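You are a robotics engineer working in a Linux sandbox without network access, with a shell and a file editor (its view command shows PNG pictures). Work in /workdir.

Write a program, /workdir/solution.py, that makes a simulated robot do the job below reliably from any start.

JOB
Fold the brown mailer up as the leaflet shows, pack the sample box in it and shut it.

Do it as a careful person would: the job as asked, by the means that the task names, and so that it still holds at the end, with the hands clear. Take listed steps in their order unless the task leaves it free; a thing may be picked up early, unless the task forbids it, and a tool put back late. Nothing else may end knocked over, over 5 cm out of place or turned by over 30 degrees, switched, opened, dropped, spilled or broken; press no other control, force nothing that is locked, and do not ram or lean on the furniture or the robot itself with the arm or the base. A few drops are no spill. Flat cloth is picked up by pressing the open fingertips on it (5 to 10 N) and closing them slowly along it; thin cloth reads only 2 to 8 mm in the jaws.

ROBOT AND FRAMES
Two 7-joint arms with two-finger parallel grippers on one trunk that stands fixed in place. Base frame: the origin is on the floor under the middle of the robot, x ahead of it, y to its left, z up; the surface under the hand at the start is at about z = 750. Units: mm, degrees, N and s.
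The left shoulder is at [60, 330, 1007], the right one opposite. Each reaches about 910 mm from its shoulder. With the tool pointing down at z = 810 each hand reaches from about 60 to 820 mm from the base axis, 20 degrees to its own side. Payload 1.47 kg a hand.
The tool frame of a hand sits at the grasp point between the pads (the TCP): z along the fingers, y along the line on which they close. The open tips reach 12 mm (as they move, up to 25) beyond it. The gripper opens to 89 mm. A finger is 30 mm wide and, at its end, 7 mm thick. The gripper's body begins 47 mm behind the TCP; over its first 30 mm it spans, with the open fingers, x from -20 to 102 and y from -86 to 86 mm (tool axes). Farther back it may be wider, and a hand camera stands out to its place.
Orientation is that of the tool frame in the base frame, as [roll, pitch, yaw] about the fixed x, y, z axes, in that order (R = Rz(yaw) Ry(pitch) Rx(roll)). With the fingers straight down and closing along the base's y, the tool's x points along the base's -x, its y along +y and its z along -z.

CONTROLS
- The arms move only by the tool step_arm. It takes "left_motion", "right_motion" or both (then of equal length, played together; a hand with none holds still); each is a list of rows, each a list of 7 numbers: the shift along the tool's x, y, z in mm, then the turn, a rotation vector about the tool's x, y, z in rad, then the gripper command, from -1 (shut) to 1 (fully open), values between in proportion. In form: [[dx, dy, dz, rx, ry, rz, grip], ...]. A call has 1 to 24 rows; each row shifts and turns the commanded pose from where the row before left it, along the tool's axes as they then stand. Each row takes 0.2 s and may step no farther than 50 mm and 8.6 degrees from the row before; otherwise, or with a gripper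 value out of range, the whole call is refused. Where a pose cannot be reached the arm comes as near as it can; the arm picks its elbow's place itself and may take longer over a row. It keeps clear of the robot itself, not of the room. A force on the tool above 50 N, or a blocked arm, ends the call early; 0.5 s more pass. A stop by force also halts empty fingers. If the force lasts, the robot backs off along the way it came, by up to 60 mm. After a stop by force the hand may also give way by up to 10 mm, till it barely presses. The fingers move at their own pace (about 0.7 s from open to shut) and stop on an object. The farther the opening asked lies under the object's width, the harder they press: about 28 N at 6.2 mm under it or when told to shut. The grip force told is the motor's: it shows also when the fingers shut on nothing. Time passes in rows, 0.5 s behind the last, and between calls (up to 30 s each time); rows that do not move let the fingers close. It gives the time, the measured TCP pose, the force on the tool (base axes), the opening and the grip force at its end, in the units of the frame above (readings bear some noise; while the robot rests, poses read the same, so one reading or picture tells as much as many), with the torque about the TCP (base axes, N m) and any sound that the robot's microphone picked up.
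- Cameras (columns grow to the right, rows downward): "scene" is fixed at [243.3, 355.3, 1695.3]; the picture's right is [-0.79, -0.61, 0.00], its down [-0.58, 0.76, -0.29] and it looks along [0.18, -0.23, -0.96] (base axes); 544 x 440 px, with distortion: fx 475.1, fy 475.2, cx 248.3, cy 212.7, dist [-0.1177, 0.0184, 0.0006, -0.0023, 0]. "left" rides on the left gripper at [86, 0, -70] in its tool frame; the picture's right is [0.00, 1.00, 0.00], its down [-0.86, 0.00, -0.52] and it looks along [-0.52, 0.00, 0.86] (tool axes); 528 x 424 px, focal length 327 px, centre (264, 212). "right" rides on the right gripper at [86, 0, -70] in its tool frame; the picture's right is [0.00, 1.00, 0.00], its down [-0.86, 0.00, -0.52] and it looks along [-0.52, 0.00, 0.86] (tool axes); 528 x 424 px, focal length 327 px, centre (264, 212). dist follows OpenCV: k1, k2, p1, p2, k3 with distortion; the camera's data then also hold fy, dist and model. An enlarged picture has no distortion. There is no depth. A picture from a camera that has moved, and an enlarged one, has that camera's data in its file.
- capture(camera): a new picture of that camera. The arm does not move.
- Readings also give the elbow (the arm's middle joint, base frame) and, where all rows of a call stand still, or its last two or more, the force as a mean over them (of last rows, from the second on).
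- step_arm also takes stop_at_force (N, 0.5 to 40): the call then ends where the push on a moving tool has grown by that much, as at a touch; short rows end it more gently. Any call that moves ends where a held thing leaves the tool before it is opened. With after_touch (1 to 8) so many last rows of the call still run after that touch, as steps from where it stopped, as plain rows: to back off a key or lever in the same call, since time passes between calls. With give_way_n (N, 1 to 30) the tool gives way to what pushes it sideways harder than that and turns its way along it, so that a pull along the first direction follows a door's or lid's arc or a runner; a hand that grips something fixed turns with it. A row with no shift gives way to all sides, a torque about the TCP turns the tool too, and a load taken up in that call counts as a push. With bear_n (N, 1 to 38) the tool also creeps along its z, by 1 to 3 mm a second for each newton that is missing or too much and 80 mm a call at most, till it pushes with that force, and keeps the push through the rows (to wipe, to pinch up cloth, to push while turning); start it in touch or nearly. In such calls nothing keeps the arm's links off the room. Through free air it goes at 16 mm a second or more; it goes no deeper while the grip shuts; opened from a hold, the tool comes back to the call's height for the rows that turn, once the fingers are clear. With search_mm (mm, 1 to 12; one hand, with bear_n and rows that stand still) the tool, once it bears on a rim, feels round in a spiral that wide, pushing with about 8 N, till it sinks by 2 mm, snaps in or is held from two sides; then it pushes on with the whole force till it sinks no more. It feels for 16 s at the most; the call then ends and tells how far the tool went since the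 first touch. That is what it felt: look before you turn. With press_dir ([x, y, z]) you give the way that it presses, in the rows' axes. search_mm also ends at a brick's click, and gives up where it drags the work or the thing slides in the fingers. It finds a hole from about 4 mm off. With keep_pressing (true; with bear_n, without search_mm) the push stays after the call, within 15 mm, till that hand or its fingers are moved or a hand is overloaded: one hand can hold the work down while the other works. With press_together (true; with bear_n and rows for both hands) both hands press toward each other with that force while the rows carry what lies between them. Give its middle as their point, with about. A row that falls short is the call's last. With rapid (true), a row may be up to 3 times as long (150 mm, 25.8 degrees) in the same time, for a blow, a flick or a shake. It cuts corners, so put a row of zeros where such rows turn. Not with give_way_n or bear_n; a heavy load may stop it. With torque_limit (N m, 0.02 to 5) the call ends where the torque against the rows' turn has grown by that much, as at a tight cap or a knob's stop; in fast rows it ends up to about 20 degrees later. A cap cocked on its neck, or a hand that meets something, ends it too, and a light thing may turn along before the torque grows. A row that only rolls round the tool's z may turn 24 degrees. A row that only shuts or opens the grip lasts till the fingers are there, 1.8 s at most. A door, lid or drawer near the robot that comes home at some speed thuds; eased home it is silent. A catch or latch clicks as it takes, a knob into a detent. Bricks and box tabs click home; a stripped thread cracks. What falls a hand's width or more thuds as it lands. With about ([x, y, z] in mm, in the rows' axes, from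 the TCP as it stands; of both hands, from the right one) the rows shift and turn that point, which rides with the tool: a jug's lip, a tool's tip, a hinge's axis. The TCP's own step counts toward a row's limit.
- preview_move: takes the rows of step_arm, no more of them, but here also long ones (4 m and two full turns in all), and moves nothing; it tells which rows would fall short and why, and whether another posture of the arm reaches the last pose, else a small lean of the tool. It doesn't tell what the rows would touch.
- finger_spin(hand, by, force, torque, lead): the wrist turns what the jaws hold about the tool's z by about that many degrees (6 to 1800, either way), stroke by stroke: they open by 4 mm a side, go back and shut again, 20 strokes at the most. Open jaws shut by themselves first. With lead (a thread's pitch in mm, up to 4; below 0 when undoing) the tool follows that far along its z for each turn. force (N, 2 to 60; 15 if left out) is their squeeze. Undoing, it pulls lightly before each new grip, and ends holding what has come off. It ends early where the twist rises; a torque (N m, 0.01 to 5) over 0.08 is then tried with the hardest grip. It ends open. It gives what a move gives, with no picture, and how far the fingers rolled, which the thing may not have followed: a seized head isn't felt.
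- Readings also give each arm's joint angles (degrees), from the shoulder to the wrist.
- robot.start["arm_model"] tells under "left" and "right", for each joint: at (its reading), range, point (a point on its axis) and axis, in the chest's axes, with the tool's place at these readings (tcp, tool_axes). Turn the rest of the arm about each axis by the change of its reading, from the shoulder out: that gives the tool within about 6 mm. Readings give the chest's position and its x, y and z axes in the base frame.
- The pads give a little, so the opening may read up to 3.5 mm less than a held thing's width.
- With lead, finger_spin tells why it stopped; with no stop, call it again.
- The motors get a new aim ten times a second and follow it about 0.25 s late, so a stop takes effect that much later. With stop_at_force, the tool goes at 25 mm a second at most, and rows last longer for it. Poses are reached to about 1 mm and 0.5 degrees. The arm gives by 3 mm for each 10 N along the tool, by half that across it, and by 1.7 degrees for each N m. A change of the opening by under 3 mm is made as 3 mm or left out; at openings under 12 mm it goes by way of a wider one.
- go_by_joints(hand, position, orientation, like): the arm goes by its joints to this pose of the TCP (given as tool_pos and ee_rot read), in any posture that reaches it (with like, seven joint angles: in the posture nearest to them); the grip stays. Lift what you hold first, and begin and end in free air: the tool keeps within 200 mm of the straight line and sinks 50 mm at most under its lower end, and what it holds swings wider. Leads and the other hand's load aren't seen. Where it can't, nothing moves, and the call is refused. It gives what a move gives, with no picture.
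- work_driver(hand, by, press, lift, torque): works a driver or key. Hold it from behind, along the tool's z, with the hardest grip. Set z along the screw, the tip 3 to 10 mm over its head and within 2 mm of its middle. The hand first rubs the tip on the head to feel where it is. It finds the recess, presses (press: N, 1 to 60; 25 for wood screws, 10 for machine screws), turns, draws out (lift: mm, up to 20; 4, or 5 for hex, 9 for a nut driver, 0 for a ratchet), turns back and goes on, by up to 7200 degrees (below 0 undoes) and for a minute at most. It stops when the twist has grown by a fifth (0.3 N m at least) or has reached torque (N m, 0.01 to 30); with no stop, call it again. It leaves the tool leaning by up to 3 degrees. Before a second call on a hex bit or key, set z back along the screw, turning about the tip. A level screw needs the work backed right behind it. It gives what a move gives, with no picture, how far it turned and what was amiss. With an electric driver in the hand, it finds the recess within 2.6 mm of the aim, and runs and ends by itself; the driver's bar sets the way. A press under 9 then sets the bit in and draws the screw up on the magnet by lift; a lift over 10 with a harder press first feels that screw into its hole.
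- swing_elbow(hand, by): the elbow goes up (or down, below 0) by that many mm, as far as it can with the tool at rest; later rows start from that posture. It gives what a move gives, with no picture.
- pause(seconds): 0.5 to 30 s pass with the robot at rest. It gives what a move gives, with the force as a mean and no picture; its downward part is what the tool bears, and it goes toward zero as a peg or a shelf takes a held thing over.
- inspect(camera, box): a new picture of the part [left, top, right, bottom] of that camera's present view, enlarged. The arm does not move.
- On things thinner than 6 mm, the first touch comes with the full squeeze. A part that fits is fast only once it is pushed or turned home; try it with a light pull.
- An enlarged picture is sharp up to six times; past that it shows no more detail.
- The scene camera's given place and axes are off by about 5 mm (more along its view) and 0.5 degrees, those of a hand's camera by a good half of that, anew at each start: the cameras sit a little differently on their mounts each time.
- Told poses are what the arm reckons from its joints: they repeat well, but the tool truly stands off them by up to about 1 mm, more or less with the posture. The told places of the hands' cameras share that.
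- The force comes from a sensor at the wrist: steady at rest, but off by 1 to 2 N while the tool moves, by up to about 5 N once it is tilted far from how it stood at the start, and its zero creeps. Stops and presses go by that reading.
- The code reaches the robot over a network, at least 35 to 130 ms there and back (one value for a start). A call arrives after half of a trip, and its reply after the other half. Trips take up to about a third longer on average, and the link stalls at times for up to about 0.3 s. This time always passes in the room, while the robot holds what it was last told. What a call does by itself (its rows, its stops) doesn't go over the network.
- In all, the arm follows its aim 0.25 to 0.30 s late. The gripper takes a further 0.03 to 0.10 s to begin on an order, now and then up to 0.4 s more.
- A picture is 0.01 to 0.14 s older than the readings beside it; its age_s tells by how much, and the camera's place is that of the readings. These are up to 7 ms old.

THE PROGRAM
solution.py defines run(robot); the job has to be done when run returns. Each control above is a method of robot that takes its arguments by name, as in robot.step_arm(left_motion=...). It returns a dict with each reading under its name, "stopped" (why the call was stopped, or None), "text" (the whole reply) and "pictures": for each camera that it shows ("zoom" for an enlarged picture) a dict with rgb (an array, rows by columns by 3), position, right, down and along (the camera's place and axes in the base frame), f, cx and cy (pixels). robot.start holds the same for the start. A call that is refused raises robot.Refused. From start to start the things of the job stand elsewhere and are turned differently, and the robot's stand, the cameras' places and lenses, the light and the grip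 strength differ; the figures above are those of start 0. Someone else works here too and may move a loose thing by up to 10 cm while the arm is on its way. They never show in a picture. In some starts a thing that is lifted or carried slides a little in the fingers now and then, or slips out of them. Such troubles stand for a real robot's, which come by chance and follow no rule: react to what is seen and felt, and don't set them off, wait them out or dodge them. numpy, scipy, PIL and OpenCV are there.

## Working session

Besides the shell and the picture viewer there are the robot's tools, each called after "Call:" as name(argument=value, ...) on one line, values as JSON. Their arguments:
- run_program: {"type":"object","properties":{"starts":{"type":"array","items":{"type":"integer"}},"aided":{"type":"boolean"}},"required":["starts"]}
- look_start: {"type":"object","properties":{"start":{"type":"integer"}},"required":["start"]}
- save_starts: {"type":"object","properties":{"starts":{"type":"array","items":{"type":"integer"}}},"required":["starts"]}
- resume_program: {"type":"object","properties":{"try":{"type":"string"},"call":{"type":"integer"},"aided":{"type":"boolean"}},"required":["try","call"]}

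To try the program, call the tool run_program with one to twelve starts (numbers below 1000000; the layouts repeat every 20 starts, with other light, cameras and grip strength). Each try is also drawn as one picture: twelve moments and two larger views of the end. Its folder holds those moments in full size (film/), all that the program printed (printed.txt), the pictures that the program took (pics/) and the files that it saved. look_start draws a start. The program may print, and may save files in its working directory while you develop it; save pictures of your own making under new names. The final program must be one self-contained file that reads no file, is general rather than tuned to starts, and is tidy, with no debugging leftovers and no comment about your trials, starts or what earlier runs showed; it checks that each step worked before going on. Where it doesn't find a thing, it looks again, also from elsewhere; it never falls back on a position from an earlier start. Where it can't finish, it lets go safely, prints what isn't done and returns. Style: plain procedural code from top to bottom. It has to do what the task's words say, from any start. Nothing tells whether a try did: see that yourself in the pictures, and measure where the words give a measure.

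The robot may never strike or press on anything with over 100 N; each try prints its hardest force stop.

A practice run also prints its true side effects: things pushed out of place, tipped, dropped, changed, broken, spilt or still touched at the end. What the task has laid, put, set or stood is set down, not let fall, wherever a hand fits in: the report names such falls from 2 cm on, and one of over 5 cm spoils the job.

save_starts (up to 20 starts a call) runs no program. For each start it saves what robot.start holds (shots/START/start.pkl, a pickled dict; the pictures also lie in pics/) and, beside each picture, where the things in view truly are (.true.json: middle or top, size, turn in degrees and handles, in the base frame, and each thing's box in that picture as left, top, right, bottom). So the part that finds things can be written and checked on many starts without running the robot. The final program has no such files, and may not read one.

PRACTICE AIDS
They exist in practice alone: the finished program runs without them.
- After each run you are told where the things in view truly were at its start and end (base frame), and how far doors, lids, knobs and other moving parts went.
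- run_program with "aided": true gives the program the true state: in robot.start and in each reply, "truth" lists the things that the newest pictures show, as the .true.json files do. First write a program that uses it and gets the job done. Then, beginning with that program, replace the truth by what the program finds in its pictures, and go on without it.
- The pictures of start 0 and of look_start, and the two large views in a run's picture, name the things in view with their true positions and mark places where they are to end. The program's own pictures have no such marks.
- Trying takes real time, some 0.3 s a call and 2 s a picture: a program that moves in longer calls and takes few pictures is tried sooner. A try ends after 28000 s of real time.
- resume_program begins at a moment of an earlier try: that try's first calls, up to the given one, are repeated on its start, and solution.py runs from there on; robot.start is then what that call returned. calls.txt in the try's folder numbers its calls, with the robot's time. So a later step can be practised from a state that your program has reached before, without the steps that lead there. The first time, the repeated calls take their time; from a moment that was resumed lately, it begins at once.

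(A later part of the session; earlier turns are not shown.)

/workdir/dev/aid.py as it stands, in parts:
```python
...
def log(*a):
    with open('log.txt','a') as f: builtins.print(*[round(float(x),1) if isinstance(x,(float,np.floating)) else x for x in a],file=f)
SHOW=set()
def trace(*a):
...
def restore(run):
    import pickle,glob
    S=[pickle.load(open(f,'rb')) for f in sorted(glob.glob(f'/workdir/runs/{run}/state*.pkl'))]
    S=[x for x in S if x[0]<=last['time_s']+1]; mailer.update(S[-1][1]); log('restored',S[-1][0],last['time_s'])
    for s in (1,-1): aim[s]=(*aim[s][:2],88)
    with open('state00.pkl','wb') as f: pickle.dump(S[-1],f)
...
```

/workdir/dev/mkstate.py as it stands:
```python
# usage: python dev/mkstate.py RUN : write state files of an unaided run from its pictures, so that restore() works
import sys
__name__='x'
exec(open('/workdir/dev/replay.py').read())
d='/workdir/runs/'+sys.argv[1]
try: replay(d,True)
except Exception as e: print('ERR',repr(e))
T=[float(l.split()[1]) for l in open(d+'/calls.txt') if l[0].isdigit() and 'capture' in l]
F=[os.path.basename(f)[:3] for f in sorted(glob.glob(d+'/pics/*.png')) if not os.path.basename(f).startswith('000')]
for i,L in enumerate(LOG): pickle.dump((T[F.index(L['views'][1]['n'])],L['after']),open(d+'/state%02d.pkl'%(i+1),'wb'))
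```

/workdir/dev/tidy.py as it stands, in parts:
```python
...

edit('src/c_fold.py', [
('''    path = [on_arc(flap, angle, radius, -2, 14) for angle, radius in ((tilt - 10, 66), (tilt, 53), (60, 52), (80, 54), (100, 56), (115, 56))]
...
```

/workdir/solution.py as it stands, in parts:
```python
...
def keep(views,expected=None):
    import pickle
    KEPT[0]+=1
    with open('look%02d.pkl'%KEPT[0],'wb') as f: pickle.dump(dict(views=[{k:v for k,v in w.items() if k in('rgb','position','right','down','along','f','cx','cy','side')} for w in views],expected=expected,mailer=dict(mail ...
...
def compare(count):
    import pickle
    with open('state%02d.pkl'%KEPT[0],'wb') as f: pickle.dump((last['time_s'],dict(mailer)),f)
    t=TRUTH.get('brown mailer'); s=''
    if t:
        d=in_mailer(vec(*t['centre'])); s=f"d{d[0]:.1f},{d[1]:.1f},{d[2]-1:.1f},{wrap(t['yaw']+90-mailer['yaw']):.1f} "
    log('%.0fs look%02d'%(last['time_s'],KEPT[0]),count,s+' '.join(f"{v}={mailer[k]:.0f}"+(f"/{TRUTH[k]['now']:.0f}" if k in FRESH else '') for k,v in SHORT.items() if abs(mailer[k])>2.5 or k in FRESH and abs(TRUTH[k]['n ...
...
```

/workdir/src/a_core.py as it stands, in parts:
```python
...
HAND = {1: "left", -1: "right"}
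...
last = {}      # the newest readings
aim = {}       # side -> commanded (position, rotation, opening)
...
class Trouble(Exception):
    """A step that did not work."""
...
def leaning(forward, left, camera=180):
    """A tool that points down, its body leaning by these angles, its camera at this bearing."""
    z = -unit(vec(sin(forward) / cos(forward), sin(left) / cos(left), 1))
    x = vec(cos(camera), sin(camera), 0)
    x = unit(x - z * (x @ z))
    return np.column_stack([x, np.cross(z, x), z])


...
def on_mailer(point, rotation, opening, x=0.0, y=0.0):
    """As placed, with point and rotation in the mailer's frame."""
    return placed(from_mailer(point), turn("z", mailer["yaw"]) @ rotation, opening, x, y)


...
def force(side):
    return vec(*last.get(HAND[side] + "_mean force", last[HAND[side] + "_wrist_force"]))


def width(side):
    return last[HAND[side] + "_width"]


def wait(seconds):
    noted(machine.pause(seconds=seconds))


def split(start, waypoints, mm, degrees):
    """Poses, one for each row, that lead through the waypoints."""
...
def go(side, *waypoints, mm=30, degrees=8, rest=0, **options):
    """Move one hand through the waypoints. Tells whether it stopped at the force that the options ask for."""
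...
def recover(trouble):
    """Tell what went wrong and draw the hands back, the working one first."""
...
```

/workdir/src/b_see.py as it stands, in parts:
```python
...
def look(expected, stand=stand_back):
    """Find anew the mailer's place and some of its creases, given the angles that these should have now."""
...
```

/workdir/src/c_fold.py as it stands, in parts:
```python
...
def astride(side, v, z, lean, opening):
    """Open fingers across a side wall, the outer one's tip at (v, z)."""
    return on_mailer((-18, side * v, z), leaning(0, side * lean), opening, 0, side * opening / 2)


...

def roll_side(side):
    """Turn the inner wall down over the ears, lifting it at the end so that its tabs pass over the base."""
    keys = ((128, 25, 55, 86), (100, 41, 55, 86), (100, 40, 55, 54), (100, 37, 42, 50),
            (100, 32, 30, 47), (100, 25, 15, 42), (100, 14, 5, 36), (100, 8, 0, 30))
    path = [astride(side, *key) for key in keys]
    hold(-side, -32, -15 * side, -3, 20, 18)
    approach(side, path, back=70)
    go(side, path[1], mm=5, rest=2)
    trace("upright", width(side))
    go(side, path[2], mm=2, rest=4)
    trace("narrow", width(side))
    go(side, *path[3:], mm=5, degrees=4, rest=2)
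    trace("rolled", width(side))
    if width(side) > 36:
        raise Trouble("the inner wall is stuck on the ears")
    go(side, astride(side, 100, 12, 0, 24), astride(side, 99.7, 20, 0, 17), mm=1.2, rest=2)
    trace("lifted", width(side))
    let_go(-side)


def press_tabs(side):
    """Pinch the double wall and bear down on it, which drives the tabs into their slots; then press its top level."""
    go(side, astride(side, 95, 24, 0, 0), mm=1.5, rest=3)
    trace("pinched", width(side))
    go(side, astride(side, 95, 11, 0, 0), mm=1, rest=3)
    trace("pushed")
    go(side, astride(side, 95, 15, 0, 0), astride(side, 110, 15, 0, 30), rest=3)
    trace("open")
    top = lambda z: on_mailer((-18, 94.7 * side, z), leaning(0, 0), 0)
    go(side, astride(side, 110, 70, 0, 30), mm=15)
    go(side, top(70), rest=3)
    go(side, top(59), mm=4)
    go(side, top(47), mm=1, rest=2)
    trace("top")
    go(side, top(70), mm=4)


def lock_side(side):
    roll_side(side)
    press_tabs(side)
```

```bash
cd /workdir; python - <<'EOF'
p='src/c_fold.py'; s=open(p).read()
a=s.index('def press_tabs'); b=s.index('def lock_side')
new='''def press_tabs(side):
    """Pinch the double wall and bear down on it, which drives the tabs into their slots."""
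    go(side, astride(side, 95, 24, 0, 0), mm=1.5, rest=3)
    for _ in range(10):    # the fingers close only slowly while the tabs drag over the base
        if width(side) > 10.5:
            wait(1)
    pinched = width(side) <= 10.5
    trace("pinched", width(side), last[HAND[side] + "_gripper_force"])
    if pinched:
        go(side, astride(side, 95, 11, 0, 0), mm=1, rest=3)
        trace("pushed")
    go(side, astride(side, 95, 15, 0, 0), astride(side, 110, 15, 0, 30), rest=3)
    trace("open")
    go(side, astride(side, 125, 15, 0, 66), rest=3)    # so wide that a wall which springs back does not clamp the fingers
    trace("wide")
    go(side, astride(side, 125, 70, 0, 66), mm=15)
    trace("risen")
    if not pinched:
        raise Trouble("the inner wall's tabs catch on the base")


def level_top(side):
    """Press the double wall's top down, which sends the tabs home."""
    top = lambda z: on_mailer((-18, 94.7 * side, z), leaning(0, 0), 0)
    go(side, top(70), rest=5)
    go(side, top(59), mm=4)
    go(side, top(47), mm=1, rest=2)
    trace("top")
    go(side, top(70), mm=4)


'''
s=s[:a]+new+s[b:]
s=s.replace("    roll_side(side)\n    press_tabs(side)\n","    roll_side(side)\n    press_tabs(side)\n    level_top(side)\n")
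open(p,'w').write(s)
EOF
dev/mk <<'EOF'
restore('094_start147')
side=-1; aim[1]=(*aim[1][:2],0); aim[-1]=astride(side, 95, 11, 0, 0)
SHOW.update({'rO','rW','rI','B','rFE','rBE'})
go(side, astride(side, 95, 15, 0, 0), astride(side, 110, 15, 0, 30), rest=3); trace('open')
go(side, astride(side, 125, 15, 0, 66), rest=3); trace('wide')
go(side, astride(side, 125, 70, 0, 66), mm=15); trace('risen')
recover('test'); trace('recovered')
hand='right'; rolled = {hand + " outer wall": 90, hand + " wall top": 90, hand + " inner wall": 90}
look({"back wall": 88, **rolled})
lock_side(-1)
look({"back wall": 88, **rolled})
EOF
```

```text
(no output)
```

Call:
resume_program(try="094_start147", call=515, aided=true)

```text
start 147: the program ran to its end; ended at 1190 s after 52 calls; force stops 0; side effects: none; picture: runs/100_start147/film.png
truly, at the start (base frame, mm): brown mailer middle [503.0, 19.0, 751.0], turned -45.0 degrees; sample box middle [392.0, -195.0, 763.0], turned -42.0 degrees; brown mailer inside top [506.0, 22.0, 753.0], turned -45.0 degrees; brown mailer left lid wing middle [544.0, 212.0, 751.0], turned to 0.0 degrees (shut 90.0, open 0.0); brown mailer tuck flap middle [673.0, 192.0, 751.0], turned to -0.0 degrees (shut 90.0, open 0.0); brown mailer lid middle [619.0, 136.0, 751.0], turned to -0.0 degrees (shut 90.0, open 0.0); brown mailer left back ear middle [475.0, 161.0, 751.0], turned to 0.0 degrees (shut 90.0, open 0.0); brown mailer back wall middle [562.0, 78.0, 751.0], turned to -0.0 degrees (shut 90.0, open 0.0); brown mailer left outer wall middle [414.0, 107.0, 751.0], turned to -0.0 degrees (shut 90.0, open 0.0); brown mailer left wall top middle [393.0, 128.0, 751.0], turned to 0.0 degrees (shut 90.0, open 0.0); brown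 mailer right lid wing middle [695.0, 63.0, 751.0], turned to 0.0 degrees (shut 90.0, open 0.0); brown mailer left inner wall middle [372.0, 148.0, 751.0], turned to 0.0 degrees (shut 90.0, open 0.0); brown mailer right front ear middle [531.0, -123.0, 751.0], turned to -0.0 degrees (shut 90.0, open 0.0); leaflet middle [856.0, 122.0, 883.0], turned -83.0 degrees; brown mailer right inner wall middle [635.0, -110.0, 751.0], turned to 0.0 degrees (shut 90.0, open 0.0); brown mailer right back ear middle [646.0, -7.0, 751.0], turned to 0.0 degrees (shut 90.0, open 0.0)
truly, at the end (base frame, mm): brown mailer middle [438.0, -1.0, 751.0], turned -89.0 degrees; sample box middle [400.0, -412.0, 763.0], turned -90.0 degrees; brown mailer inside top [442.0, -1.0, 753.0], turned -89.0 degrees; brown mailer left lid wing middle [493.0, 106.0, 861.0], turned to 0.3 degrees (shut 90.0, open 0.0); brown mailer right lid wing middle [497.0, -106.0, 861.0], turned to 0.1 degrees (shut 90.0, open 0.0); brown mailer tuck flap middle [496.0, 0.0, 937.0], turned to -0.0 degrees (shut 90.0, open 0.0); brown mailer left wall top middle [436.0, 94.0, 805.0], turned to 88.2 degrees (shut 90.0, open 0.0); brown mailer right wall top middle [440.0, -96.0, 805.0], turned to 87.9 degrees (shut 90.0, open 0.0); brown mailer lid middle [495.0, 0.0, 859.0], turned to 0.5 degrees (shut 90.0, open 0.0); brown mailer left outer wall middle [436.0, 97.0, 778.0], turned to 89.5 degrees (shut 90.0, open 0.0); brown mailer left inner wall middle [436.0, 90.0, 779.0], turned to 91.1 degrees (shut 90.0, open 0.0); brown mailer right outer wall middle [440.0, -100.0, 778.0], turned to 89.5 degrees (shut 90.0, open 0.0); brown mailer right inner wall middle [439.0, -93.0, 779.0], turned to 91.3 degrees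 (shut 90.0, open 0.0); brown mailer front wall middle [381.0, -2.0, 778.0], turned to 89.6 degrees (shut 90.0, open 0.0); brown mailer back wall middle [495.0, 0.0, 778.0], turned to 89.3 degrees (shut 90.0, open 0.0)
truly, parts that move: brown mailer left lid wing turns from 90 (shut) to 0 (open) degrees: 0 at the start, 0 to 0.3 on the way, 0.3 at the end; brown mailer tuck flap turns from 90 (shut) to 0 (open) degrees: -0 at the start, -0 to -0 on the way, -0 at the end; brown mailer lid turns from 90 (shut) to 0 (open) degrees: -0 at the start, -0 to 0.5 on the way, 0.5 at the end; brown mailer left back ear turns from 90 (shut) to 0 (open) degrees: 0 at the start, 0 to 0 on the way, 0 at the end; brown mailer back wall turns from 90 (shut) to 0 (open) degrees: -0 at the start, -0 to 89.3 on the way, 89.3 at the end; brown mailer left outer wall turns from 90 (shut) to 0 (open) degrees: -0 at the start, -0 to 89.5 on the way, 89.5 at the end; brown mailer left wall top turns from 90 (shut) to 0 (open) degrees: 0 at the start, 0 to 88.2 on the way, 88.2 at the end; brown mailer right lid wing turns from 90 (shut) to 0 (open) degrees: 0 at the start, 0 to 0.1 on the way, 0.1 at the end
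Trouble: test
```

```bash
cd /workdir && cat $(ls -d runs/* | tail -1)/log.txt | cut -c1-220
```

```text
restored 1049.4 1096.7
1099s open d-1,-5,0,0|B=88 rO=88 rW=75 rI=82 rFE=89|L-1.1,-1.0,0.1 R-0.1,1.3,0.0
1101s wide d-1,-5,0,0|B=88 rO=81 rW=62 rI=65 rFE=89|L-1.1,-1.0,0.1 R0.1,1.3,-0.3
1102s risen d-1,-0,0,-1|B=88 rO=52 rW=57 rI=59 rFE=89|L-1.2,-0.9,0.2 R0.0,0.8,-0.4
1102s recover test d-1,-0,0,-1|B=88 rO=52 rW=57 rI=59 rFE=89|L-1.2,-0.9,0.2 R0.0,0.8,-0.4
1108s recovered d-1,-0,0,-1|B=88 rO=52 rW=57 rI=59 rFE=89|L-1.0,-0.7,0.0 R-0.4,1.2,-0.6
1119s look01 470 d-0.5,0.2,0.0,-0.1 F=90/90 B=88 lO=88/90 lW=91/88 lI=90/91 lFE=96 lBE=92 rO=50/52 rW=60/57 rI=53/59 rFE=96/89 rBE=96/89
1146s upright 88.4 d-1,0,0,-0|B=88 rO=85 rW=57 rI=59 rFE=89 rBE=89|L-1.9,0.5,15.0 R1.3,-0.8,-0.2
1149s narrow 54.0 d-1,0,0,-0|B=88 rO=88 rW=57 rI=59 rFE=90 rBE=90|L-1.9,0.5,15.0 R1.8,-0.9,1.2
1153s rolled 30.3 d-1,0,0,-0|B=88 rO=88 rW=78 rI=78 rFE=90 rBE=90|L-1.8,0.2,14.8 R0.1,0.5,1.2
1157s lifted 18.1 d-1,0,0,-0|B=88 rO=89 rW=78 rI=88 rFE=90 rBE=90|L-1.6,0.1,14.7 R0.3,0.6,-1.3
1161s pinched 9.2 12.7 d-1,0,3,-0|B=88 rO=90 rW=71 rI=109 rFE=90 rBE=90|L-1.2,-0.5,-0.3 R0.1,1.0,-0.5
   ~ heard: click, click
1166s pushed d0,1,0,-0|B=89 rO=90 rW=80 rI=100 rFE=90 rBE=90|L-1.2,-0.5,-0.3 R-3.5,-4.3,18.9
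1167s open d0,1,0,-0|B=89 rO=90 rW=80 rI=99 rFE=90 rBE=90|L-1.2,-0.6,-0.3 R0.3,1.0,-0.1
1169s wide d0,1,0,-0|B=89 rO=90 rW=80 rI=99 rFE=90 rBE=90|L-1.2,-0.6,-0.4 R0.2,0.9,-0.1
1170s risen d0,1,0,-0|B=89 rO=90 rW=80 rI=99 rFE=90 rBE=90|L-1.1,-0.7,-0.4 R-0.5,0.8,-0.3
1176s top d0,1,0,-0|B=89 rO=90 rW=89 rI=91 rFE=90 rBE=90|L-1.1,-0.7,-0.4 R-5.5,-3.8,20.3
1190s look02 462 d-0.3,0.7,0.0,-0.1 F=90/90 B=89/89 lO=88/90 lW=91/88 lI=90/91 lFE=96 lBE=92 rO=90/90 rW=91/88 rI=90/91 rFE=96 rBE=96
```

```bash
cd /workdir && python dev/mkstate.py 094_start146 | cut -c1-60; dev/at 094_start146; python - <<'EOF'
for r in ('146','145','148'):
    C=[l.split() for l in open(f'/workdir/runs/094_start{r}/calls.txt') if l[0].isdigit()]
    out=[];look=0;since=0
    for a,b in zip(C,C[1:]):
        if b[3]=='capture' and a[3]=='pause': look+=1; since=0
        since+=1
        if b[3]=='pause' and 1.2<float(b[1])-float(a[1])<2.2: out.append(f'{b[0]}(+{since})')
    print(r,out)
EOF
grep -c . runs/094_start146/calls.txt; grep -v "step_arm$\|capture$\|pause$\|go_by_joints$" runs/094_start146/calls.txt | head
```

```text
210 crease the back wall 337 355.9 -1.8 0.7 {'base': 45, 'ba
236 crease the front wall 438 356.9 -1.9 0.8 {'base': 45, 'b
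251 tip the blank onto its base 374 354.9 -2.1 0.8 {'base': 
291 fold the front wall up 443 356.1 -2.0 1.1 {'back wall': 
325 fold the back wall up 482 355.4 -1.7 1.0 {'back wall': 9
365 fold the left ears in 465 355.3 -1.5 0.9 {'back wall': 8
404 fold the right ears in 450 355.3 -1.7 1.0 {'back wall': 
437 set the walls upright 457 355.8 -1.6 1.0 {'back wall': 8
481 raise the left side 455 355.8 -1.4 1.0 {'back wall': 88,
526 raise the right side 448 355.8 -1.4 1.0 {'back wall': 88
565 lock the left side 438 356.0 -2.0 1.0 {'back wall': 88, 
601 lock the right side 461 356.4 -1.2 0.9 {'back wall': 89,
629 fold the left wing in 473 356.7 -1.1 0.9 {'left wing': 9
659 fold the right wing in 480 357.2 -1.4 1.0 {'right wing':
688 fold the tuck flap over 487 357.2 -1.0 1.0 {'lid': -38, 
/workdir/runs/094_start146 01:175 02:198 03:212 04:249 05:280 06:317 07:354 08:385 09:427 10:470 11:508 12:543 13:570 14:598 15:627
146 ['230(+20)', '278(+31)', '412(+29)', '454(+29)', '486(+18)']
145 ['233(+24)', '416(+29)', '458(+29)', '525(+17)', '529(+21)', '689(+25)']
148 ['198(+21)', '373(+25)', '381(+33)', '425(+29)', '456(+17)', '476(+37)']
707
```

```bash
cd /workdir; sed -n '262,284p' runs/094_start146/calls.txt | tr '\n' ';'; dev/mk <<'EOF'
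log(r.start['stopped'], force(1), force(-1))
EOF
```

```text
262 536.2 s step_arm;263 539.4 s step_arm;264 540.8 s step_arm;265 542.5 s step_arm;266 543.9 s step_arm;267 569.5 s pause;268 574.9 s step_arm;269 576.3 s step_arm;270 577.6 s step_arm;271 579.0 s step_arm;272 580.4 s step_arm;273 581.7 s go_by_joints;274 583.7 s step_arm;275 585.0 s step_arm;276 586.5 s go_by_joints;277 588.5 s step_arm;278 589.7 s pause;279 589.8 s capture;280 589.9 s capture;281 591.8 s go_by_joints;282 593.8 s step_arm;283 595.8 s step_arm;284 599.2 s step_arm;
```

Call:
resume_program(try="094_start146", call=277, aided=true)

```text
start 146: the program ran to its end; ended at 589 s after 0 calls; force stops 0; side effects: none; picture: runs/101_start146/film.png
truly, at the start (base frame, mm): brown mailer middle [360.0, 218.0, 751.0], turned -51.0 degrees; sample box middle [530.0, -96.0, 763.0], turned -57.0 degrees; brown mailer inside top [363.0, 221.0, 753.0], turned -51.0 degrees; brown mailer right inner wall middle [475.0, 74.0, 751.0], turned to 0.0 degrees (shut 90.0, open 0.0); brown mailer right wall top middle [457.0, 97.0, 751.0], turned to 0.0 degrees (shut 90.0, open 0.0); brown mailer right outer wall middle [438.0, 121.0, 751.0], turned to -0.0 degrees (shut 90.0, open 0.0); brown mailer right front ear middle [371.0, 74.0, 751.0], turned to -0.0 degrees (shut 90.0, open 0.0); brown mailer left lid wing middle [424.0, 405.0, 751.0], turned to 0.0 degrees (shut 90.0, open 0.0); brown mailer lid middle [489.0, 321.0, 751.0], turned to -0.0 degrees (shut 90.0, open 0.0); brown mailer right back ear middle [499.0, 176.0, 751.0], turned to 0.0 degrees (shut 90.0, open 0.0); brown mailer left back ear middle [350.0, 363.0, 751.0], turned to 0.0 degrees (shut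 90.0, open 0.0); brown mailer tuck flap middle [550.0, 369.0, 751.0], turned to -0.0 degrees (shut 90.0, open 0.0); brown mailer back wall middle [425.0, 270.0, 751.0], turned to -0.0 degrees (shut 90.0, open 0.0); brown mailer front wall middle [295.0, 167.0, 751.0], turned to 0.0 degrees (shut 90.0, open 0.0); brown mailer left outer wall middle [282.0, 316.0, 751.0], turned to -0.0 degrees (shut 90.0, open 0.0); brown mailer left wall top middle [264.0, 339.0, 751.0], turned to 0.0 degrees (shut 90.0, open 0.0)
truly, at the end (base frame, mm): brown mailer middle [356.0, -2.0, 751.0], turned -89.0 degrees; sample box middle [400.0, -409.0, 763.0], turned -90.0 degrees; brown mailer inside top [360.0, -2.0, 753.0], turned -89.0 degrees; brown mailer left lid wing middle [401.0, 105.0, 860.0], turned to 0.2 degrees (shut 90.0, open 0.0); brown mailer right lid wing middle [405.0, -108.0, 860.0], turned to 0.1 degrees (shut 90.0, open 0.0); brown mailer tuck flap middle [396.0, -1.0, 936.0], turned to -0.0 degrees (shut 90.0, open 0.0); brown mailer right front ear middle [288.0, -120.0, 776.0], turned to -30.3 degrees (shut 90.0, open 0.0); brown mailer left front ear middle [283.0, 113.0, 776.0], turned to -30.3 degrees (shut 90.0, open 0.0); brown mailer lid middle [403.0, -1.0, 859.0], turned to 0.6 degrees (shut 90.0, open 0.0); brown mailer left inner wall middle [352.0, 182.0, 751.0], turned to 0.6 degrees (shut 90.0, open 0.0); brown mailer right inner wall middle [360.0, -186.0, 752.0], turned to 0.1 degrees (shut 90.0, open 0.0); brown mailer left wall top middle [353.0, 153.0, 752.0], turned to -0.7 degrees (shut 90.0, open 0.0); brown mailer right wall top middle [359.0, -157.0, 752.0], turned to 0.1 degrees (shut 90.0, open 0.0); brown mailer left back ear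 middle [421.0, 115.0, 778.0], turned to -33.0 degrees (shut 90.0, open 0.0); brown mailer right back ear middle [426.0, -117.0, 778.0], turned to -33.0 degrees (shut 90.0, open 0.0); brown mailer left outer wall middle [353.0, 123.0, 752.0], turned to 0.1 degrees (shut 90.0, open 0.0)
truly, parts that move: brown mailer right inner wall turns from 90 (shut) to 0 (open) degrees: 0 at the start, 0 to 0.2 on the way, 0.1 at the end; brown mailer right wall top turns from 90 (shut) to 0 (open) degrees: 0 at the start, 0 to 0.3 on the way, 0.1 at the end; brown mailer right outer wall turns from 90 (shut) to 0 (open) degrees: -0 at the start, -0 to 0.5 on the way, 0 at the end; brown mailer right front ear turns from 90 (shut) to 0 (open) degrees: -0 at the start, -58.5 to -0 on the way, -30.3 at the end; brown mailer left lid wing turns from 90 (shut) to 0 (open) degrees: 0 at the start, 0 to 0.5 on the way, 0.2 at the end; brown mailer lid turns from 90 (shut) to 0 (open) degrees: -0 at the start, -3.3 to 6.7 on the way, 0.6 at the end; brown mailer right back ear turns from 90 (shut) to 0 (open) degrees: 0 at the start, -59.7 to 0.1 on the way, -33 at the end; brown mailer left back ear turns from 90 (shut) to 0 (open) degrees: 0 at the start, -59.7 to 0.3 on the way, -33 at the end
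```

```bash
cd /workdir && cat $(ls -d runs/* | tail -1)/log.txt | cut -c1-260
```

```text
None [-0.1 -0.7  0.4] [-0.4  0.6 -0.1]
```

```bash
cd /workdir && dev/final && diff bak/final_094.py solution.py; python -m pyflakes solution.py 2>/dev/null; awk 'length>126' solution.py | wc -l; grep -c "trace(\|keep(\|compare(" solution.py; cp solution.py bak/final_102.py; cp -r src bak/src_102
```

```text
1370 solution.py
1104c1104
<     """Pinch the double wall and bear down on it, which drives the tabs into their slots; then press its top level."""
---
>     """Pinch the double wall and bear down on it, which drives the tabs into their slots."""
1106c1106,1111
<     go(side, astride(side, 95, 11, 0, 0), mm=1, rest=3)
---
>     for _ in range(10):    # the fingers close only slowly while the tabs drag over the base
>         if width(side) > 10.5:
>             wait(1)
>     pinched = width(side) <= 10.5
>     if pinched:
>         go(side, astride(side, 95, 11, 0, 0), mm=1, rest=3)
1107a1113,1120
>     go(side, astride(side, 125, 15, 0, 66), rest=3)    # so wide that a wall which springs back does not clamp the fingers
>     go(side, astride(side, 125, 70, 0, 66), mm=15)
>     if not pinched:
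>         raise Trouble("the inner wall's tabs catch on the base")
> 
> 
> def level_top(side):
>     """Press the double wall's top down, which sends the tabs home."""
1109,1110c1122
<     go(side, astride(side, 110, 70, 0, 30), mm=15)
<     go(side, top(70), rest=3)
---
>     go(side, top(70), rest=5)
1118a1131
>     level_top(side)
0
0
```

Call:
run_program(starts=[150,151,152,153,154,155,156,157,158,159])

```text
start 150: the program ran to its end; ended at 1447 s after 658 calls; force stops 0; side effects: none; picture: runs/102_start150/film.png
truly, at the start (base frame, mm): brown mailer middle [356.0, 41.0, 751.0], turned -87.0 degrees; sample box middle [395.0, -272.0, 763.0], turned -69.0 degrees; brown mailer inside top [360.0, 41.0, 753.0], turned -87.0 degrees; brown mailer right inner wall middle [366.0, -143.0, 751.0], turned to 0.0 degrees (shut 90.0, open 0.0); brown mailer right wall top middle [364.0, -114.0, 751.0], turned to 0.0 degrees (shut 90.0, open 0.0); brown mailer right back ear middle [444.0, -74.0, 751.0], turned to 0.0 degrees (shut 90.0, open 0.0); brown mailer right outer wall middle [362.0, -84.0, 751.0], turned to -0.0 degrees (shut 90.0, open 0.0); brown mailer right lid wing middle [527.0, -56.0, 751.0], turned to 0.0 degrees (shut 90.0, open 0.0); brown mailer left outer wall middle [349.0, 166.0, 751.0], turned to -0.0 degrees (shut 90.0, open 0.0); brown mailer right front ear middle [280.0, -83.0, 751.0], turned to -0.0 degrees (shut 90.0, open 0.0); brown mailer back wall middle [439.0, 45.0, 751.0], turned to -0.0 degrees (shut 90.0, open 0.0); brown mailer left back ear middle [431.0, 165.0, 751.0], turned to 0.0 degrees (shut 90.0, open 0.0); brown mailer left wall top middle [347.0, 196.0, 751.0], turned to 0.0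 degrees (shut 90.0, open 0.0); brown mailer front wall middle [273.0, 36.0, 751.0], turned to 0.0 degrees (shut 90.0, open 0.0); brown mailer left front ear middle [267.0, 156.0, 751.0], turned to -0.0 degrees (shut 90.0, open 0.0); brown mailer left inner wall middle [346.0, 225.0, 751.0], turned to 0.0 degrees (shut 90.0, open 0.0)
truly, at the end (base frame, mm): brown mailer left wall top middle [422.0, 94.0, 805.0], turned to 88.3 degrees (shut 90.0, open 0.0); brown mailer right wall top middle [435.0, -96.0, 805.0], turned to 88.8 degrees (shut 90.0, open 0.0); brown mailer left outer wall middle [421.0, 97.0, 778.0], turned to 89.5 degrees (shut 90.0, open 0.0); brown mailer right lid wing middle [434.0, -85.0, 783.0], turned to 98.3 degrees (shut 90.0, open 0.0); brown mailer right outer wall middle [435.0, -99.0, 778.0], turned to 89.5 degrees (shut 90.0, open 0.0); brown mailer left lid wing middle [422.0, 84.0, 783.0], turned to 96.3 degrees (shut 90.0, open 0.0); brown mailer left inner wall middle [422.0, 90.0, 779.0], turned to 90.9 degrees (shut 90.0, open 0.0); brown mailer right inner wall middle [435.0, -92.0, 779.0], turned to 90.4 degrees (shut 90.0, open 0.0); brown mailer lid middle [429.0, -1.0, 802.0], turned to 91.2 degrees (shut 90.0, open 0.0); brown mailer front wall middle [372.0, -5.0, 778.0], turned to 89.3 degrees (shut 90.0, open 0.0); brown mailer tuck flap middle [375.0, -5.0, 777.0], turned to 88.3 degrees (shut 90.0, open 0.0); brown mailer back wall middle [484.0, 3.0, 778.0], turned to 91.2 degrees (shut 90.0, open 0.0)
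truly, parts that move: brown mailer right inner wall turns from 90 (shut) to 0 (open) degrees: 0 at the start, 0 to 109.3 on the way, 90.4 at the end; brown mailer right wall top turns from 90 (shut) to 0 (open) degrees: 0 at the start, -0.7 to 98.7 on the way, 88.8 at the end; brown mailer right back ear turns from 90 (shut) to 0 (open) degrees: 0 at the start, -60.5 to 161.7 on the way, 89.5 at the end; brown mailer right outer wall turns from 90 (shut) to 0 (open) degrees: -0 at the start, -0 to 90.6 on the way, 89.5 at the end; brown mailer right lid wing turns from 90 (shut) to 0 (open) degrees: 0 at the start, 0 to 164.5 on the way, 98.3 at the end; brown mailer left outer wall turns from 90 (shut) to 0 (open) degrees: -0 at the start, -0 to 90.6 on the way, 89.5 at the end; brown mailer right front ear turns from 90 (shut) to 0 (open) degrees: -0 at the start, -61.2 to 160.7 on the way, 89.5 at the end; brown mailer back wall turns from 90 (shut) to 0 (open) degrees: -0 at the start, -0 to 156.6 on the way, 91.2 at the end
The mailer is folded, packed and shut.

start 151: the program ran to its end; ended at 1520 s after 701 calls; force stops 0; side effects: none; picture: runs/102_start151/film.png
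truly, at the start (base frame, mm): brown mailer middle [417.0, 338.0, 751.0], turned -115.0 degrees; sample box middle [350.0, -27.0, 763.0], turned 16.0 degrees; brown mailer inside top [420.0, 336.0, 753.0], turned -115.0 degrees; brown mailer right back ear middle [440.0, 195.0, 751.0], turned to 0.0 degrees (shut 90.0, open 0.0); brown mailer right lid wing middle [522.0, 172.0, 751.0], turned to 0.0 degrees (shut 90.0, open 0.0); brown mailer left front ear middle [394.0, 481.0, 751.0], turned to -0.0 degrees (shut 90.0, open 0.0); brown mailer right inner wall middle [339.0, 171.0, 751.0], turned to 0.0 degrees (shut 90.0, open 0.0); brown mailer right wall top middle [351.0, 198.0, 751.0], turned to 0.0 degrees (shut 90.0, open 0.0); brown mailer left outer wall middle [470.0, 451.0, 751.0], turned to -0.0 degrees (shut 90.0, open 0.0); brown mailer left wall top middle [483.0, 478.0, 751.0], turned to 0.0 degrees (shut 90.0, open 0.0); brown mailer right outer wall middle [364.0, 225.0, 751.0], turned to -0.0 degrees (shut 90.0, open 0.0); brown mailer left inner wall middle [495.0, 505.0, 751.0], turned to 0.0 degrees (shut 90.0, open 0.0); brown mailer front wall middle [342.0, 373.0, 751.0], turned to 0.0 degrees (shut 90.0, open 0.0); brown mailer lid middle [566.0, 268.0, 751.0], turned to -0.0 degrees (shut 90.0, open 0.0); brown mailer left back ear middle [542.0, 412.0, 751.0], turned to 0.0 degrees (shut 90.0, open 0.0); brown mailer back wall middle [492.0, 303.0, 751.0], turned to -0.0 degrees (shut 90.0, open 0.0)
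truly, at the end (base frame, mm): brown mailer left wall top middle [427.0, 93.0, 805.0], turned to 86.4 degrees (shut 90.0, open 0.0); brown mailer right wall top middle [426.0, -97.0, 805.0], turned to 90.0 degrees (shut 90.0, open 0.0); brown mailer left outer wall middle [427.0, 97.0, 778.0], turned to 89.5 degrees (shut 90.0, open 0.0); brown mailer left lid wing middle [428.0, 83.0, 783.0], turned to 96.9 degrees (shut 90.0, open 0.0); brown mailer right outer wall middle [426.0, -100.0, 778.0], turned to 89.5 degrees (shut 90.0, open 0.0); brown mailer right lid wing middle [426.0, -87.0, 783.0], turned to 95.8 degrees (shut 90.0, open 0.0); brown mailer left inner wall middle [427.0, 90.0, 779.0], turned to 92.9 degrees (shut 90.0, open 0.0); brown mailer right inner wall middle [426.0, -93.0, 778.0], turned to 89.3 degrees (shut 90.0, open 0.0); brown mailer lid middle [427.0, -2.0, 802.0], turned to 91.4 degrees (shut 90.0, open 0.0); brown mailer front wall middle [370.0, -1.0, 778.0], turned to 89.4 degrees (shut 90.0, open 0.0); brown mailer tuck flap middle [373.0, -1.0, 777.0], turned to 88.1 degrees (shut 90.0, open 0.0); brown mailer back wall middle [483.0, -2.0, 778.0], turned to 91.0 degrees (shut 90.0, open 0.0)
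truly, parts that move: brown mailer right back ear turns from 90 (shut) to 0 (open) degrees: 0 at the start, -62.5 to 158.8 on the way, 89.5 at the end; brown mailer right lid wing turns from 90 (shut) to 0 (open) degrees: 0 at the start, 0 to 160 on the way, 95.8 at the end; brown mailer left front ear turns from 90 (shut) to 0 (open) degrees: -0 at the start, -64.2 to 161.8 on the way, 89.5 at the end; brown mailer right inner wall turns from 90 (shut) to 0 (open) degrees: 0 at the start, 0 to 109.2 on the way, 89.3 at the end; brown mailer right wall top turns from 90 (shut) to 0 (open) degrees: 0 at the start, -0.7 to 98.8 on the way, 90 at the end; brown mailer left outer wall turns from 90 (shut) to 0 (open) degrees: -0 at the start, -0 to 90.5 on the way, 89.5 at the end; brown mailer left wall top turns from 90 (shut) to 0 (open) degrees: 0 at the start, -0.8 to 98.6 on the way, 86.4 at the end; brown mailer right outer wall turns from 90 (shut) to 0 (open) degrees: -0 at the start, -0 to 90.7 on the way, 89.5 at the end
The mailer is folded, packed and shut.

start 152: the program ran to its end; ended at 1540 s after 706 calls; force stops 0; side effects: none; picture: runs/102_start152/film.png
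truly, at the start (base frame, mm): brown mailer middle [429.0, 165.0, 751.0], turned -119.0 degrees; sample box middle [399.0, -215.0, 763.0], turned 121.0 degrees; brown mailer inside top [432.0, 163.0, 753.0], turned -119.0 degrees; brown mailer right inner wall middle [339.0, 4.0, 751.0], turned to 0.0 degrees (shut 90.0, open 0.0); brown mailer right wall top middle [354.0, 30.0, 751.0], turned to 0.0 degrees (shut 90.0, open 0.0); brown mailer right back ear middle [442.0, 21.0, 751.0], turned to 0.0 degrees (shut 90.0, open 0.0); brown mailer left front ear middle [415.0, 310.0, 751.0], turned to -0.0 degrees (shut 90.0, open 0.0); brown mailer front wall middle [356.0, 206.0, 751.0], turned to 0.0 degrees (shut 90.0, open 0.0); brown mailer right outer wall middle [368.0, 56.0, 751.0], turned to -0.0 degrees (shut 90.0, open 0.0); brown mailer right lid wing middle [522.0, -8.0, 751.0], turned to 0.0 degrees (shut 90.0, open 0.0); brown mailer left outer wall middle [489.0, 275.0, 751.0], turned to -0.0 degrees (shut 90.0, open 0.0); brown mailer left wall top middle [504.0, 301.0, 751.0], turned to 0.0 degrees (shut 90.0, open 0.0); brown mailer left inner wall middle [518.0, 326.0, 751.0], turned to 0.0 degrees (shut 90.0, open 0.0); brown mailer right front ear middle [299.0, 100.0, 751.0], turned to -0.0 degrees (shut 90.0, open 0.0); brown mailer left back ear middle [558.0, 230.0, 751.0], turned to 0.0 degrees (shut 90.0, open 0.0); brown mailer back wall middle [501.0, 125.0, 751.0], turned to -0.0 degrees (shut 90.0, open 0.0)
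truly, at the end (base frame, mm): brown mailer right wall top middle [388.0, -94.0, 804.0], turned to 92.9 degrees (shut 90.0, open 0.0); brown mailer left wall top middle [384.0, 97.0, 804.0], turned to 92.4 degrees (shut 90.0, open 0.0); brown mailer right outer wall middle [388.0, -97.0, 778.0], turned to 89.5 degrees (shut 90.0, open 0.0); brown mailer right lid wing middle [387.0, -83.0, 783.0], turned to 97.0 degrees (shut 90.0, open 0.0); brown mailer left outer wall middle [384.0, 100.0, 778.0], turned to 89.5 degrees (shut 90.0, open 0.0); brown mailer left lid wing middle [384.0, 87.0, 783.0], turned to 95.6 degrees (shut 90.0, open 0.0); brown mailer right inner wall middle [388.0, -90.0, 778.0], turned to 86.3 degrees (shut 90.0, open 0.0); brown mailer left inner wall middle [384.0, 93.0, 778.0], turned to 86.8 degrees (shut 90.0, open 0.0); brown mailer lid middle [386.0, 2.0, 802.0], turned to 91.2 degrees (shut 90.0, open 0.0); brown mailer front wall middle [329.0, 0.0, 778.0], turned to 89.3 degrees (shut 90.0, open 0.0); brown mailer tuck flap middle [332.0, 0.0, 777.0], turned to 88.2 degrees (shut 90.0, open 0.0); brown mailer back wall middle [442.0, 3.0, 778.0], turned to 91.2 degrees (shut 90.0, open 0.0)
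truly, parts that move: brown mailer right inner wall turns from 90 (shut) to 0 (open) degrees: 0 at the start, 0 to 109.4 on the way, 86.3 at the end; brown mailer right wall top turns from 90 (shut) to 0 (open) degrees: 0 at the start, -0.7 to 98.7 on the way, 92.9 at the end; brown mailer right back ear turns from 90 (shut) to 0 (open) degrees: 0 at the start, -61.6 to 161.7 on the way, 89.5 at the end; brown mailer left front ear turns from 90 (shut) to 0 (open) degrees: -0 at the start, -66.7 to 162.1 on the way, 89.5 at the end; brown mailer front wall turns from 90 (shut) to 0 (open) degrees: 0 at the start, 0 to 157.1 on the way, 89.3 at the end; brown mailer right outer wall turns from 90 (shut) to 0 (open) degrees: -0 at the start, -0 to 90.7 on the way, 89.5 at the end; brown mailer right lid wing turns from 90 (shut) to 0 (open) degrees: 0 at the start, 0 to 161.8 on the way, 97 at the end; brown mailer left outer wall turns from 90 (shut) to 0 (open) degrees: -0 at the start, -0 to 90.6 on the way, 89.5 at the end
The mailer is folded, packed and shut.

start 153: the program ran to its end; ended at 1539 s after 708 calls; force stops 0; side effects: none; picture: runs/102_start153/film.png
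truly, at the start (base frame, mm): brown mailer middle [385.0, 144.0, 751.0], turned -17.0 degrees; sample box middle [545.0, -68.0, 763.0], turned -155.0 degrees; brown mailer inside top [386.0, 148.0, 753.0], turned -17.0 degrees; brown mailer right front ear middle [476.0, 31.0, 751.0], turned to -0.0 degrees (shut 90.0, open 0.0); brown mailer front wall middle [361.0, 65.0, 751.0], turned to 0.0 degrees (shut 90.0, open 0.0); brown mailer right outer wall middle [504.0, 108.0, 751.0], turned to -0.0 degrees (shut 90.0, open 0.0); brown mailer right wall top middle [533.0, 99.0, 751.0], turned to 0.0 degrees (shut 90.0, open 0.0); brown mailer right inner wall middle [561.0, 91.0, 751.0], turned to 0.0 degrees (shut 90.0, open 0.0); brown mailer lid middle [432.0, 301.0, 751.0], turned to -0.0 degrees (shut 90.0, open 0.0); brown mailer tuck flap middle [454.0, 376.0, 751.0], turned to -0.0 degrees (shut 90.0, open 0.0); brown mailer left lid wing middle [330.0, 333.0, 751.0], turned to 0.0 degrees (shut 90.0, open 0.0); brown mailer back wall middle [409.0, 224.0, 751.0], turned to -0.0 degrees (shut 90.0, open 0.0); brown mailer right lid wing middle [534.0, 272.0, 751.0], turned to 0.0 degrees (shut 90.0, open 0.0); brown mailer left back ear middle [293.0, 256.0, 751.0], turned to 0.0 degrees (shut 90.0, open 0.0); brown mailer right back ear middle [523.0, 188.0, 751.0], turned to 0.0 degrees (shut 90.0, open 0.0); brown mailer left front ear middle [247.0, 100.0, 751.0], turned to -0.0 degrees (shut 90.0, open 0.0)
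truly, at the end (base frame, mm): brown mailer left wall top middle [378.0, 93.0, 804.0], turned to 92.7 degrees (shut 90.0, open 0.0); brown mailer right wall top middle [383.0, -98.0, 804.0], turned to 90.6 degrees (shut 90.0, open 0.0); brown mailer left outer wall middle [378.0, 96.0, 778.0], turned to 89.5 degrees (shut 90.0, open 0.0); brown mailer left lid wing middle [378.0, 82.0, 783.0], turned to 97.9 degrees (shut 90.0, open 0.0); brown mailer left inner wall middle [378.0, 89.0, 778.0], turned to 86.6 degrees (shut 90.0, open 0.0); brown mailer right outer wall middle [383.0, -101.0, 778.0], turned to 89.5 degrees (shut 90.0, open 0.0); brown mailer right lid wing middle [383.0, -87.0, 783.0], turned to 97.4 degrees (shut 90.0, open 0.0); brown mailer right inner wall middle [383.0, -94.0, 778.0], turned to 88.6 degrees (shut 90.0, open 0.0); brown mailer lid middle [381.0, -2.0, 802.0], turned to 91.2 degrees (shut 90.0, open 0.0); brown mailer front wall middle [324.0, -4.0, 778.0], turned to 89.3 degrees (shut 90.0, open 0.0); brown mailer tuck flap middle [327.0, -4.0, 777.0], turned to 88.3 degrees (shut 90.0, open 0.0); brown mailer back wall middle [437.0, -1.0, 778.0], turned to 91.2 degrees (shut 90.0, open 0.0)
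truly, parts that move: brown mailer right front ear turns from 90 (shut) to 0 (open) degrees: -0 at the start, -66.6 to 161.6 on the way, 89.5 at the end; brown mailer front wall turns from 90 (shut) to 0 (open) degrees: 0 at the start, 0 to 157 on the way, 89.3 at the end; brown mailer right outer wall turns from 90 (shut) to 0 (open) degrees: -0 at the start, -0 to 90.7 on the way, 89.5 at the end; brown mailer right wall top turns from 90 (shut) to 0 (open) degrees: 0 at the start, -0.7 to 98.4 on the way, 90.6 at the end; brown mailer right inner wall turns from 90 (shut) to 0 (open) degrees: 0 at the start, 0 to 109.4 on the way, 88.6 at the end; brown mailer lid turns from 90 (shut) to 0 (open) degrees: -0 at the start, -64.4 to 91.2 on the way, 91.2 at the end; brown mailer tuck flap turns from 90 (shut) to 0 (open) degrees: -0 at the start, -0 to 114.2 on the way, 88.3 at the end; brown mailer left lid wing turns from 90 (shut) to 0 (open) degrees: 0 at the start, 0 to 163.8 on the way, 97.9 at the end
The mailer is folded, packed and shut.

start 154: the program ran to its end; ended at 1619 s after 727 calls; force stops 0; side effects: none; picture: runs/102_start154/film.png
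truly, at the start (base frame, mm): brown mailer middle [452.0, 137.0, 751.0], turned 125.0 degrees; sample box middle [297.0, -152.0, 763.0], turned -169.0 degrees; brown mailer inside top [449.0, 135.0, 753.0], turned 125.0 degrees; brown mailer right front ear middle [450.0, 282.0, 751.0], turned to -0.0 degrees (shut 90.0, open 0.0); brown mailer left inner wall middle [559.0, -13.0, 751.0], turned to 0.0 degrees (shut 90.0, open 0.0); brown mailer right wall top middle [363.0, 263.0, 751.0], turned to 0.0 degrees (shut 90.0, open 0.0); brown mailer right inner wall middle [346.0, 287.0, 751.0], turned to 0.0 degrees (shut 90.0, open 0.0); brown mailer left wall top middle [542.0, 11.0, 751.0], turned to 0.0 degrees (shut 90.0, open 0.0); brown mailer right outer wall middle [380.0, 239.0, 751.0], turned to -0.0 degrees (shut 90.0, open 0.0); brown mailer left back ear middle [455.0, -8.0, 751.0], turned to 0.0 degrees (shut 90.0, open 0.0); brown mailer left outer wall middle [524.0, 35.0, 751.0], turned to -0.0 degrees (shut 90.0, open 0.0); brown mailer left lid wing middle [378.0, -45.0, 751.0], turned to 0.0 degrees (shut 90.0, open 0.0); brown mailer front wall middle [520.0, 185.0, 751.0], turned to 0.0 degrees (shut 90.0, open 0.0); brown mailer right back ear middle [316.0, 187.0, 751.0], turned to 0.0 degrees (shut 90.0, open 0.0); brown mailer left front ear middle [588.0, 87.0, 751.0], turned to -0.0 degrees (shut 90.0, open 0.0); brown mailer back wall middle [384.0, 89.0, 751.0], turned to -0.0 degrees (shut 90.0, open 0.0)
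truly, at the end (base frame, mm): brown mailer right wall top middle [381.0, -99.0, 804.0], turned to 92.7 degrees (shut 90.0, open 0.0); brown mailer left wall top middle [385.0, 91.0, 804.0], turned to 90.9 degrees (shut 90.0, open 0.0); brown mailer right outer wall middle [381.0, -103.0, 778.0], turned to 89.5 degrees (shut 90.0, open 0.0); brown mailer right lid wing middle [382.0, -89.0, 783.0], turned to 95.3 degrees (shut 90.0, open 0.0); brown mailer left outer wall middle [385.0, 94.0, 778.0], turned to 89.5 degrees (shut 90.0, open 0.0); brown mailer left lid wing middle [385.0, 80.0, 783.0], turned to 98.1 degrees (shut 90.0, open 0.0); brown mailer right inner wall middle [381.0, -95.0, 778.0], turned to 86.5 degrees (shut 90.0, open 0.0); brown mailer left inner wall middle [385.0, 87.0, 778.0], turned to 88.3 degrees (shut 90.0, open 0.0); brown mailer lid middle [384.0, -4.0, 802.0], turned to 91.3 degrees (shut 90.0, open 0.0); brown mailer front wall middle [327.0, -3.0, 778.0], turned to 89.3 degrees (shut 90.0, open 0.0); brown mailer tuck flap middle [330.0, -3.0, 777.0], turned to 88.2 degrees (shut 90.0, open 0.0); brown mailer back wall middle [439.0, -5.0, 778.0], turned to 91.1 degrees (shut 90.0, open 0.0)
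truly, parts that move: brown mailer right front ear turns from 90 (shut) to 0 (open) degrees: -0 at the start, -63.9 to 163.4 on the way, 89.5 at the end; brown mailer left inner wall turns from 90 (shut) to 0 (open) degrees: 0 at the start, 0 to 110 on the way, 88.3 at the end; brown mailer right wall top turns from 90 (shut) to 0 (open) degrees: 0 at the start, -0.7 to 98.4 on the way, 92.7 at the end; brown mailer right inner wall turns from 90 (shut) to 0 (open) degrees: 0 at the start, 0 to 109.4 on the way, 86.5 at the end; brown mailer left wall top turns from 90 (shut) to 0 (open) degrees: 0 at the start, -0.8 to 98.6 on the way, 90.9 at the end; brown mailer right outer wall turns from 90 (shut) to 0 (open) degrees: -0 at the start, -0 to 90.6 on the way, 89.5 at the end; brown mailer left back ear turns from 90 (shut) to 0 (open) degrees: 0 at the start, -59.7 to 162.8 on the way, 89.5 at the end; brown mailer left outer wall turns from 90 (shut) to 0 (open) degrees: -0 at the start, -0 to 90.7 on the way, 89.5 at the end
The mailer is folded, packed and shut.

start 155: the program ran to its end; ended at 1623 s after 761 calls; force stops 0; side effects: none; picture: runs/102_start155/film.png
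truly, at the start (base frame, mm): brown mailer middle [548.0, 136.0, 751.0], turned -35.0 degrees; sample box middle [529.0, -91.0, 763.0], turned -50.0 degrees; brown mailer inside top [550.0, 140.0, 753.0], turned -35.0 degrees; brown mailer left back ear middle [496.0, 271.0, 751.0], turned to 0.0 degrees (shut 90.0, open 0.0); brown mailer left wall top middle [420.0, 224.0, 751.0], turned to 0.0 degrees (shut 90.0, open 0.0); brown mailer left inner wall middle [396.0, 241.0, 751.0], turned to 0.0 degrees (shut 90.0, open 0.0); brown mailer left outer wall middle [445.0, 207.0, 751.0], turned to -0.0 degrees (shut 90.0, open 0.0); brown mailer left lid wing middle [555.0, 333.0, 751.0], turned to 0.0 degrees (shut 90.0, open 0.0); brown mailer back wall middle [595.0, 205.0, 751.0], turned to -0.0 degrees (shut 90.0, open 0.0); brown mailer left front ear middle [403.0, 137.0, 751.0], turned to -0.0 degrees (shut 90.0, open 0.0); brown mailer lid middle [641.0, 272.0, 751.0], turned to -0.0 degrees (shut 90.0, open 0.0); brown mailer front wall middle [501.0, 68.0, 751.0], turned to 0.0 degrees (shut 90.0, open 0.0); brown mailer right front ear middle [600.0, 1.0, 751.0], turned to -0.0 degrees (shut 90.0, open 0.0); brown mailer tuck flap middle [685.0, 336.0, 751.0], turned to -0.0 degrees (shut 90.0, open 0.0); brown mailer right back ear middle [693.0, 136.0, 751.0], turned to 0.0 degrees (shut 90.0, open 0.0); brown mailer right lid wing middle [729.0, 212.0, 751.0], turned to 0.0 degrees (shut 90.0, open 0.0)
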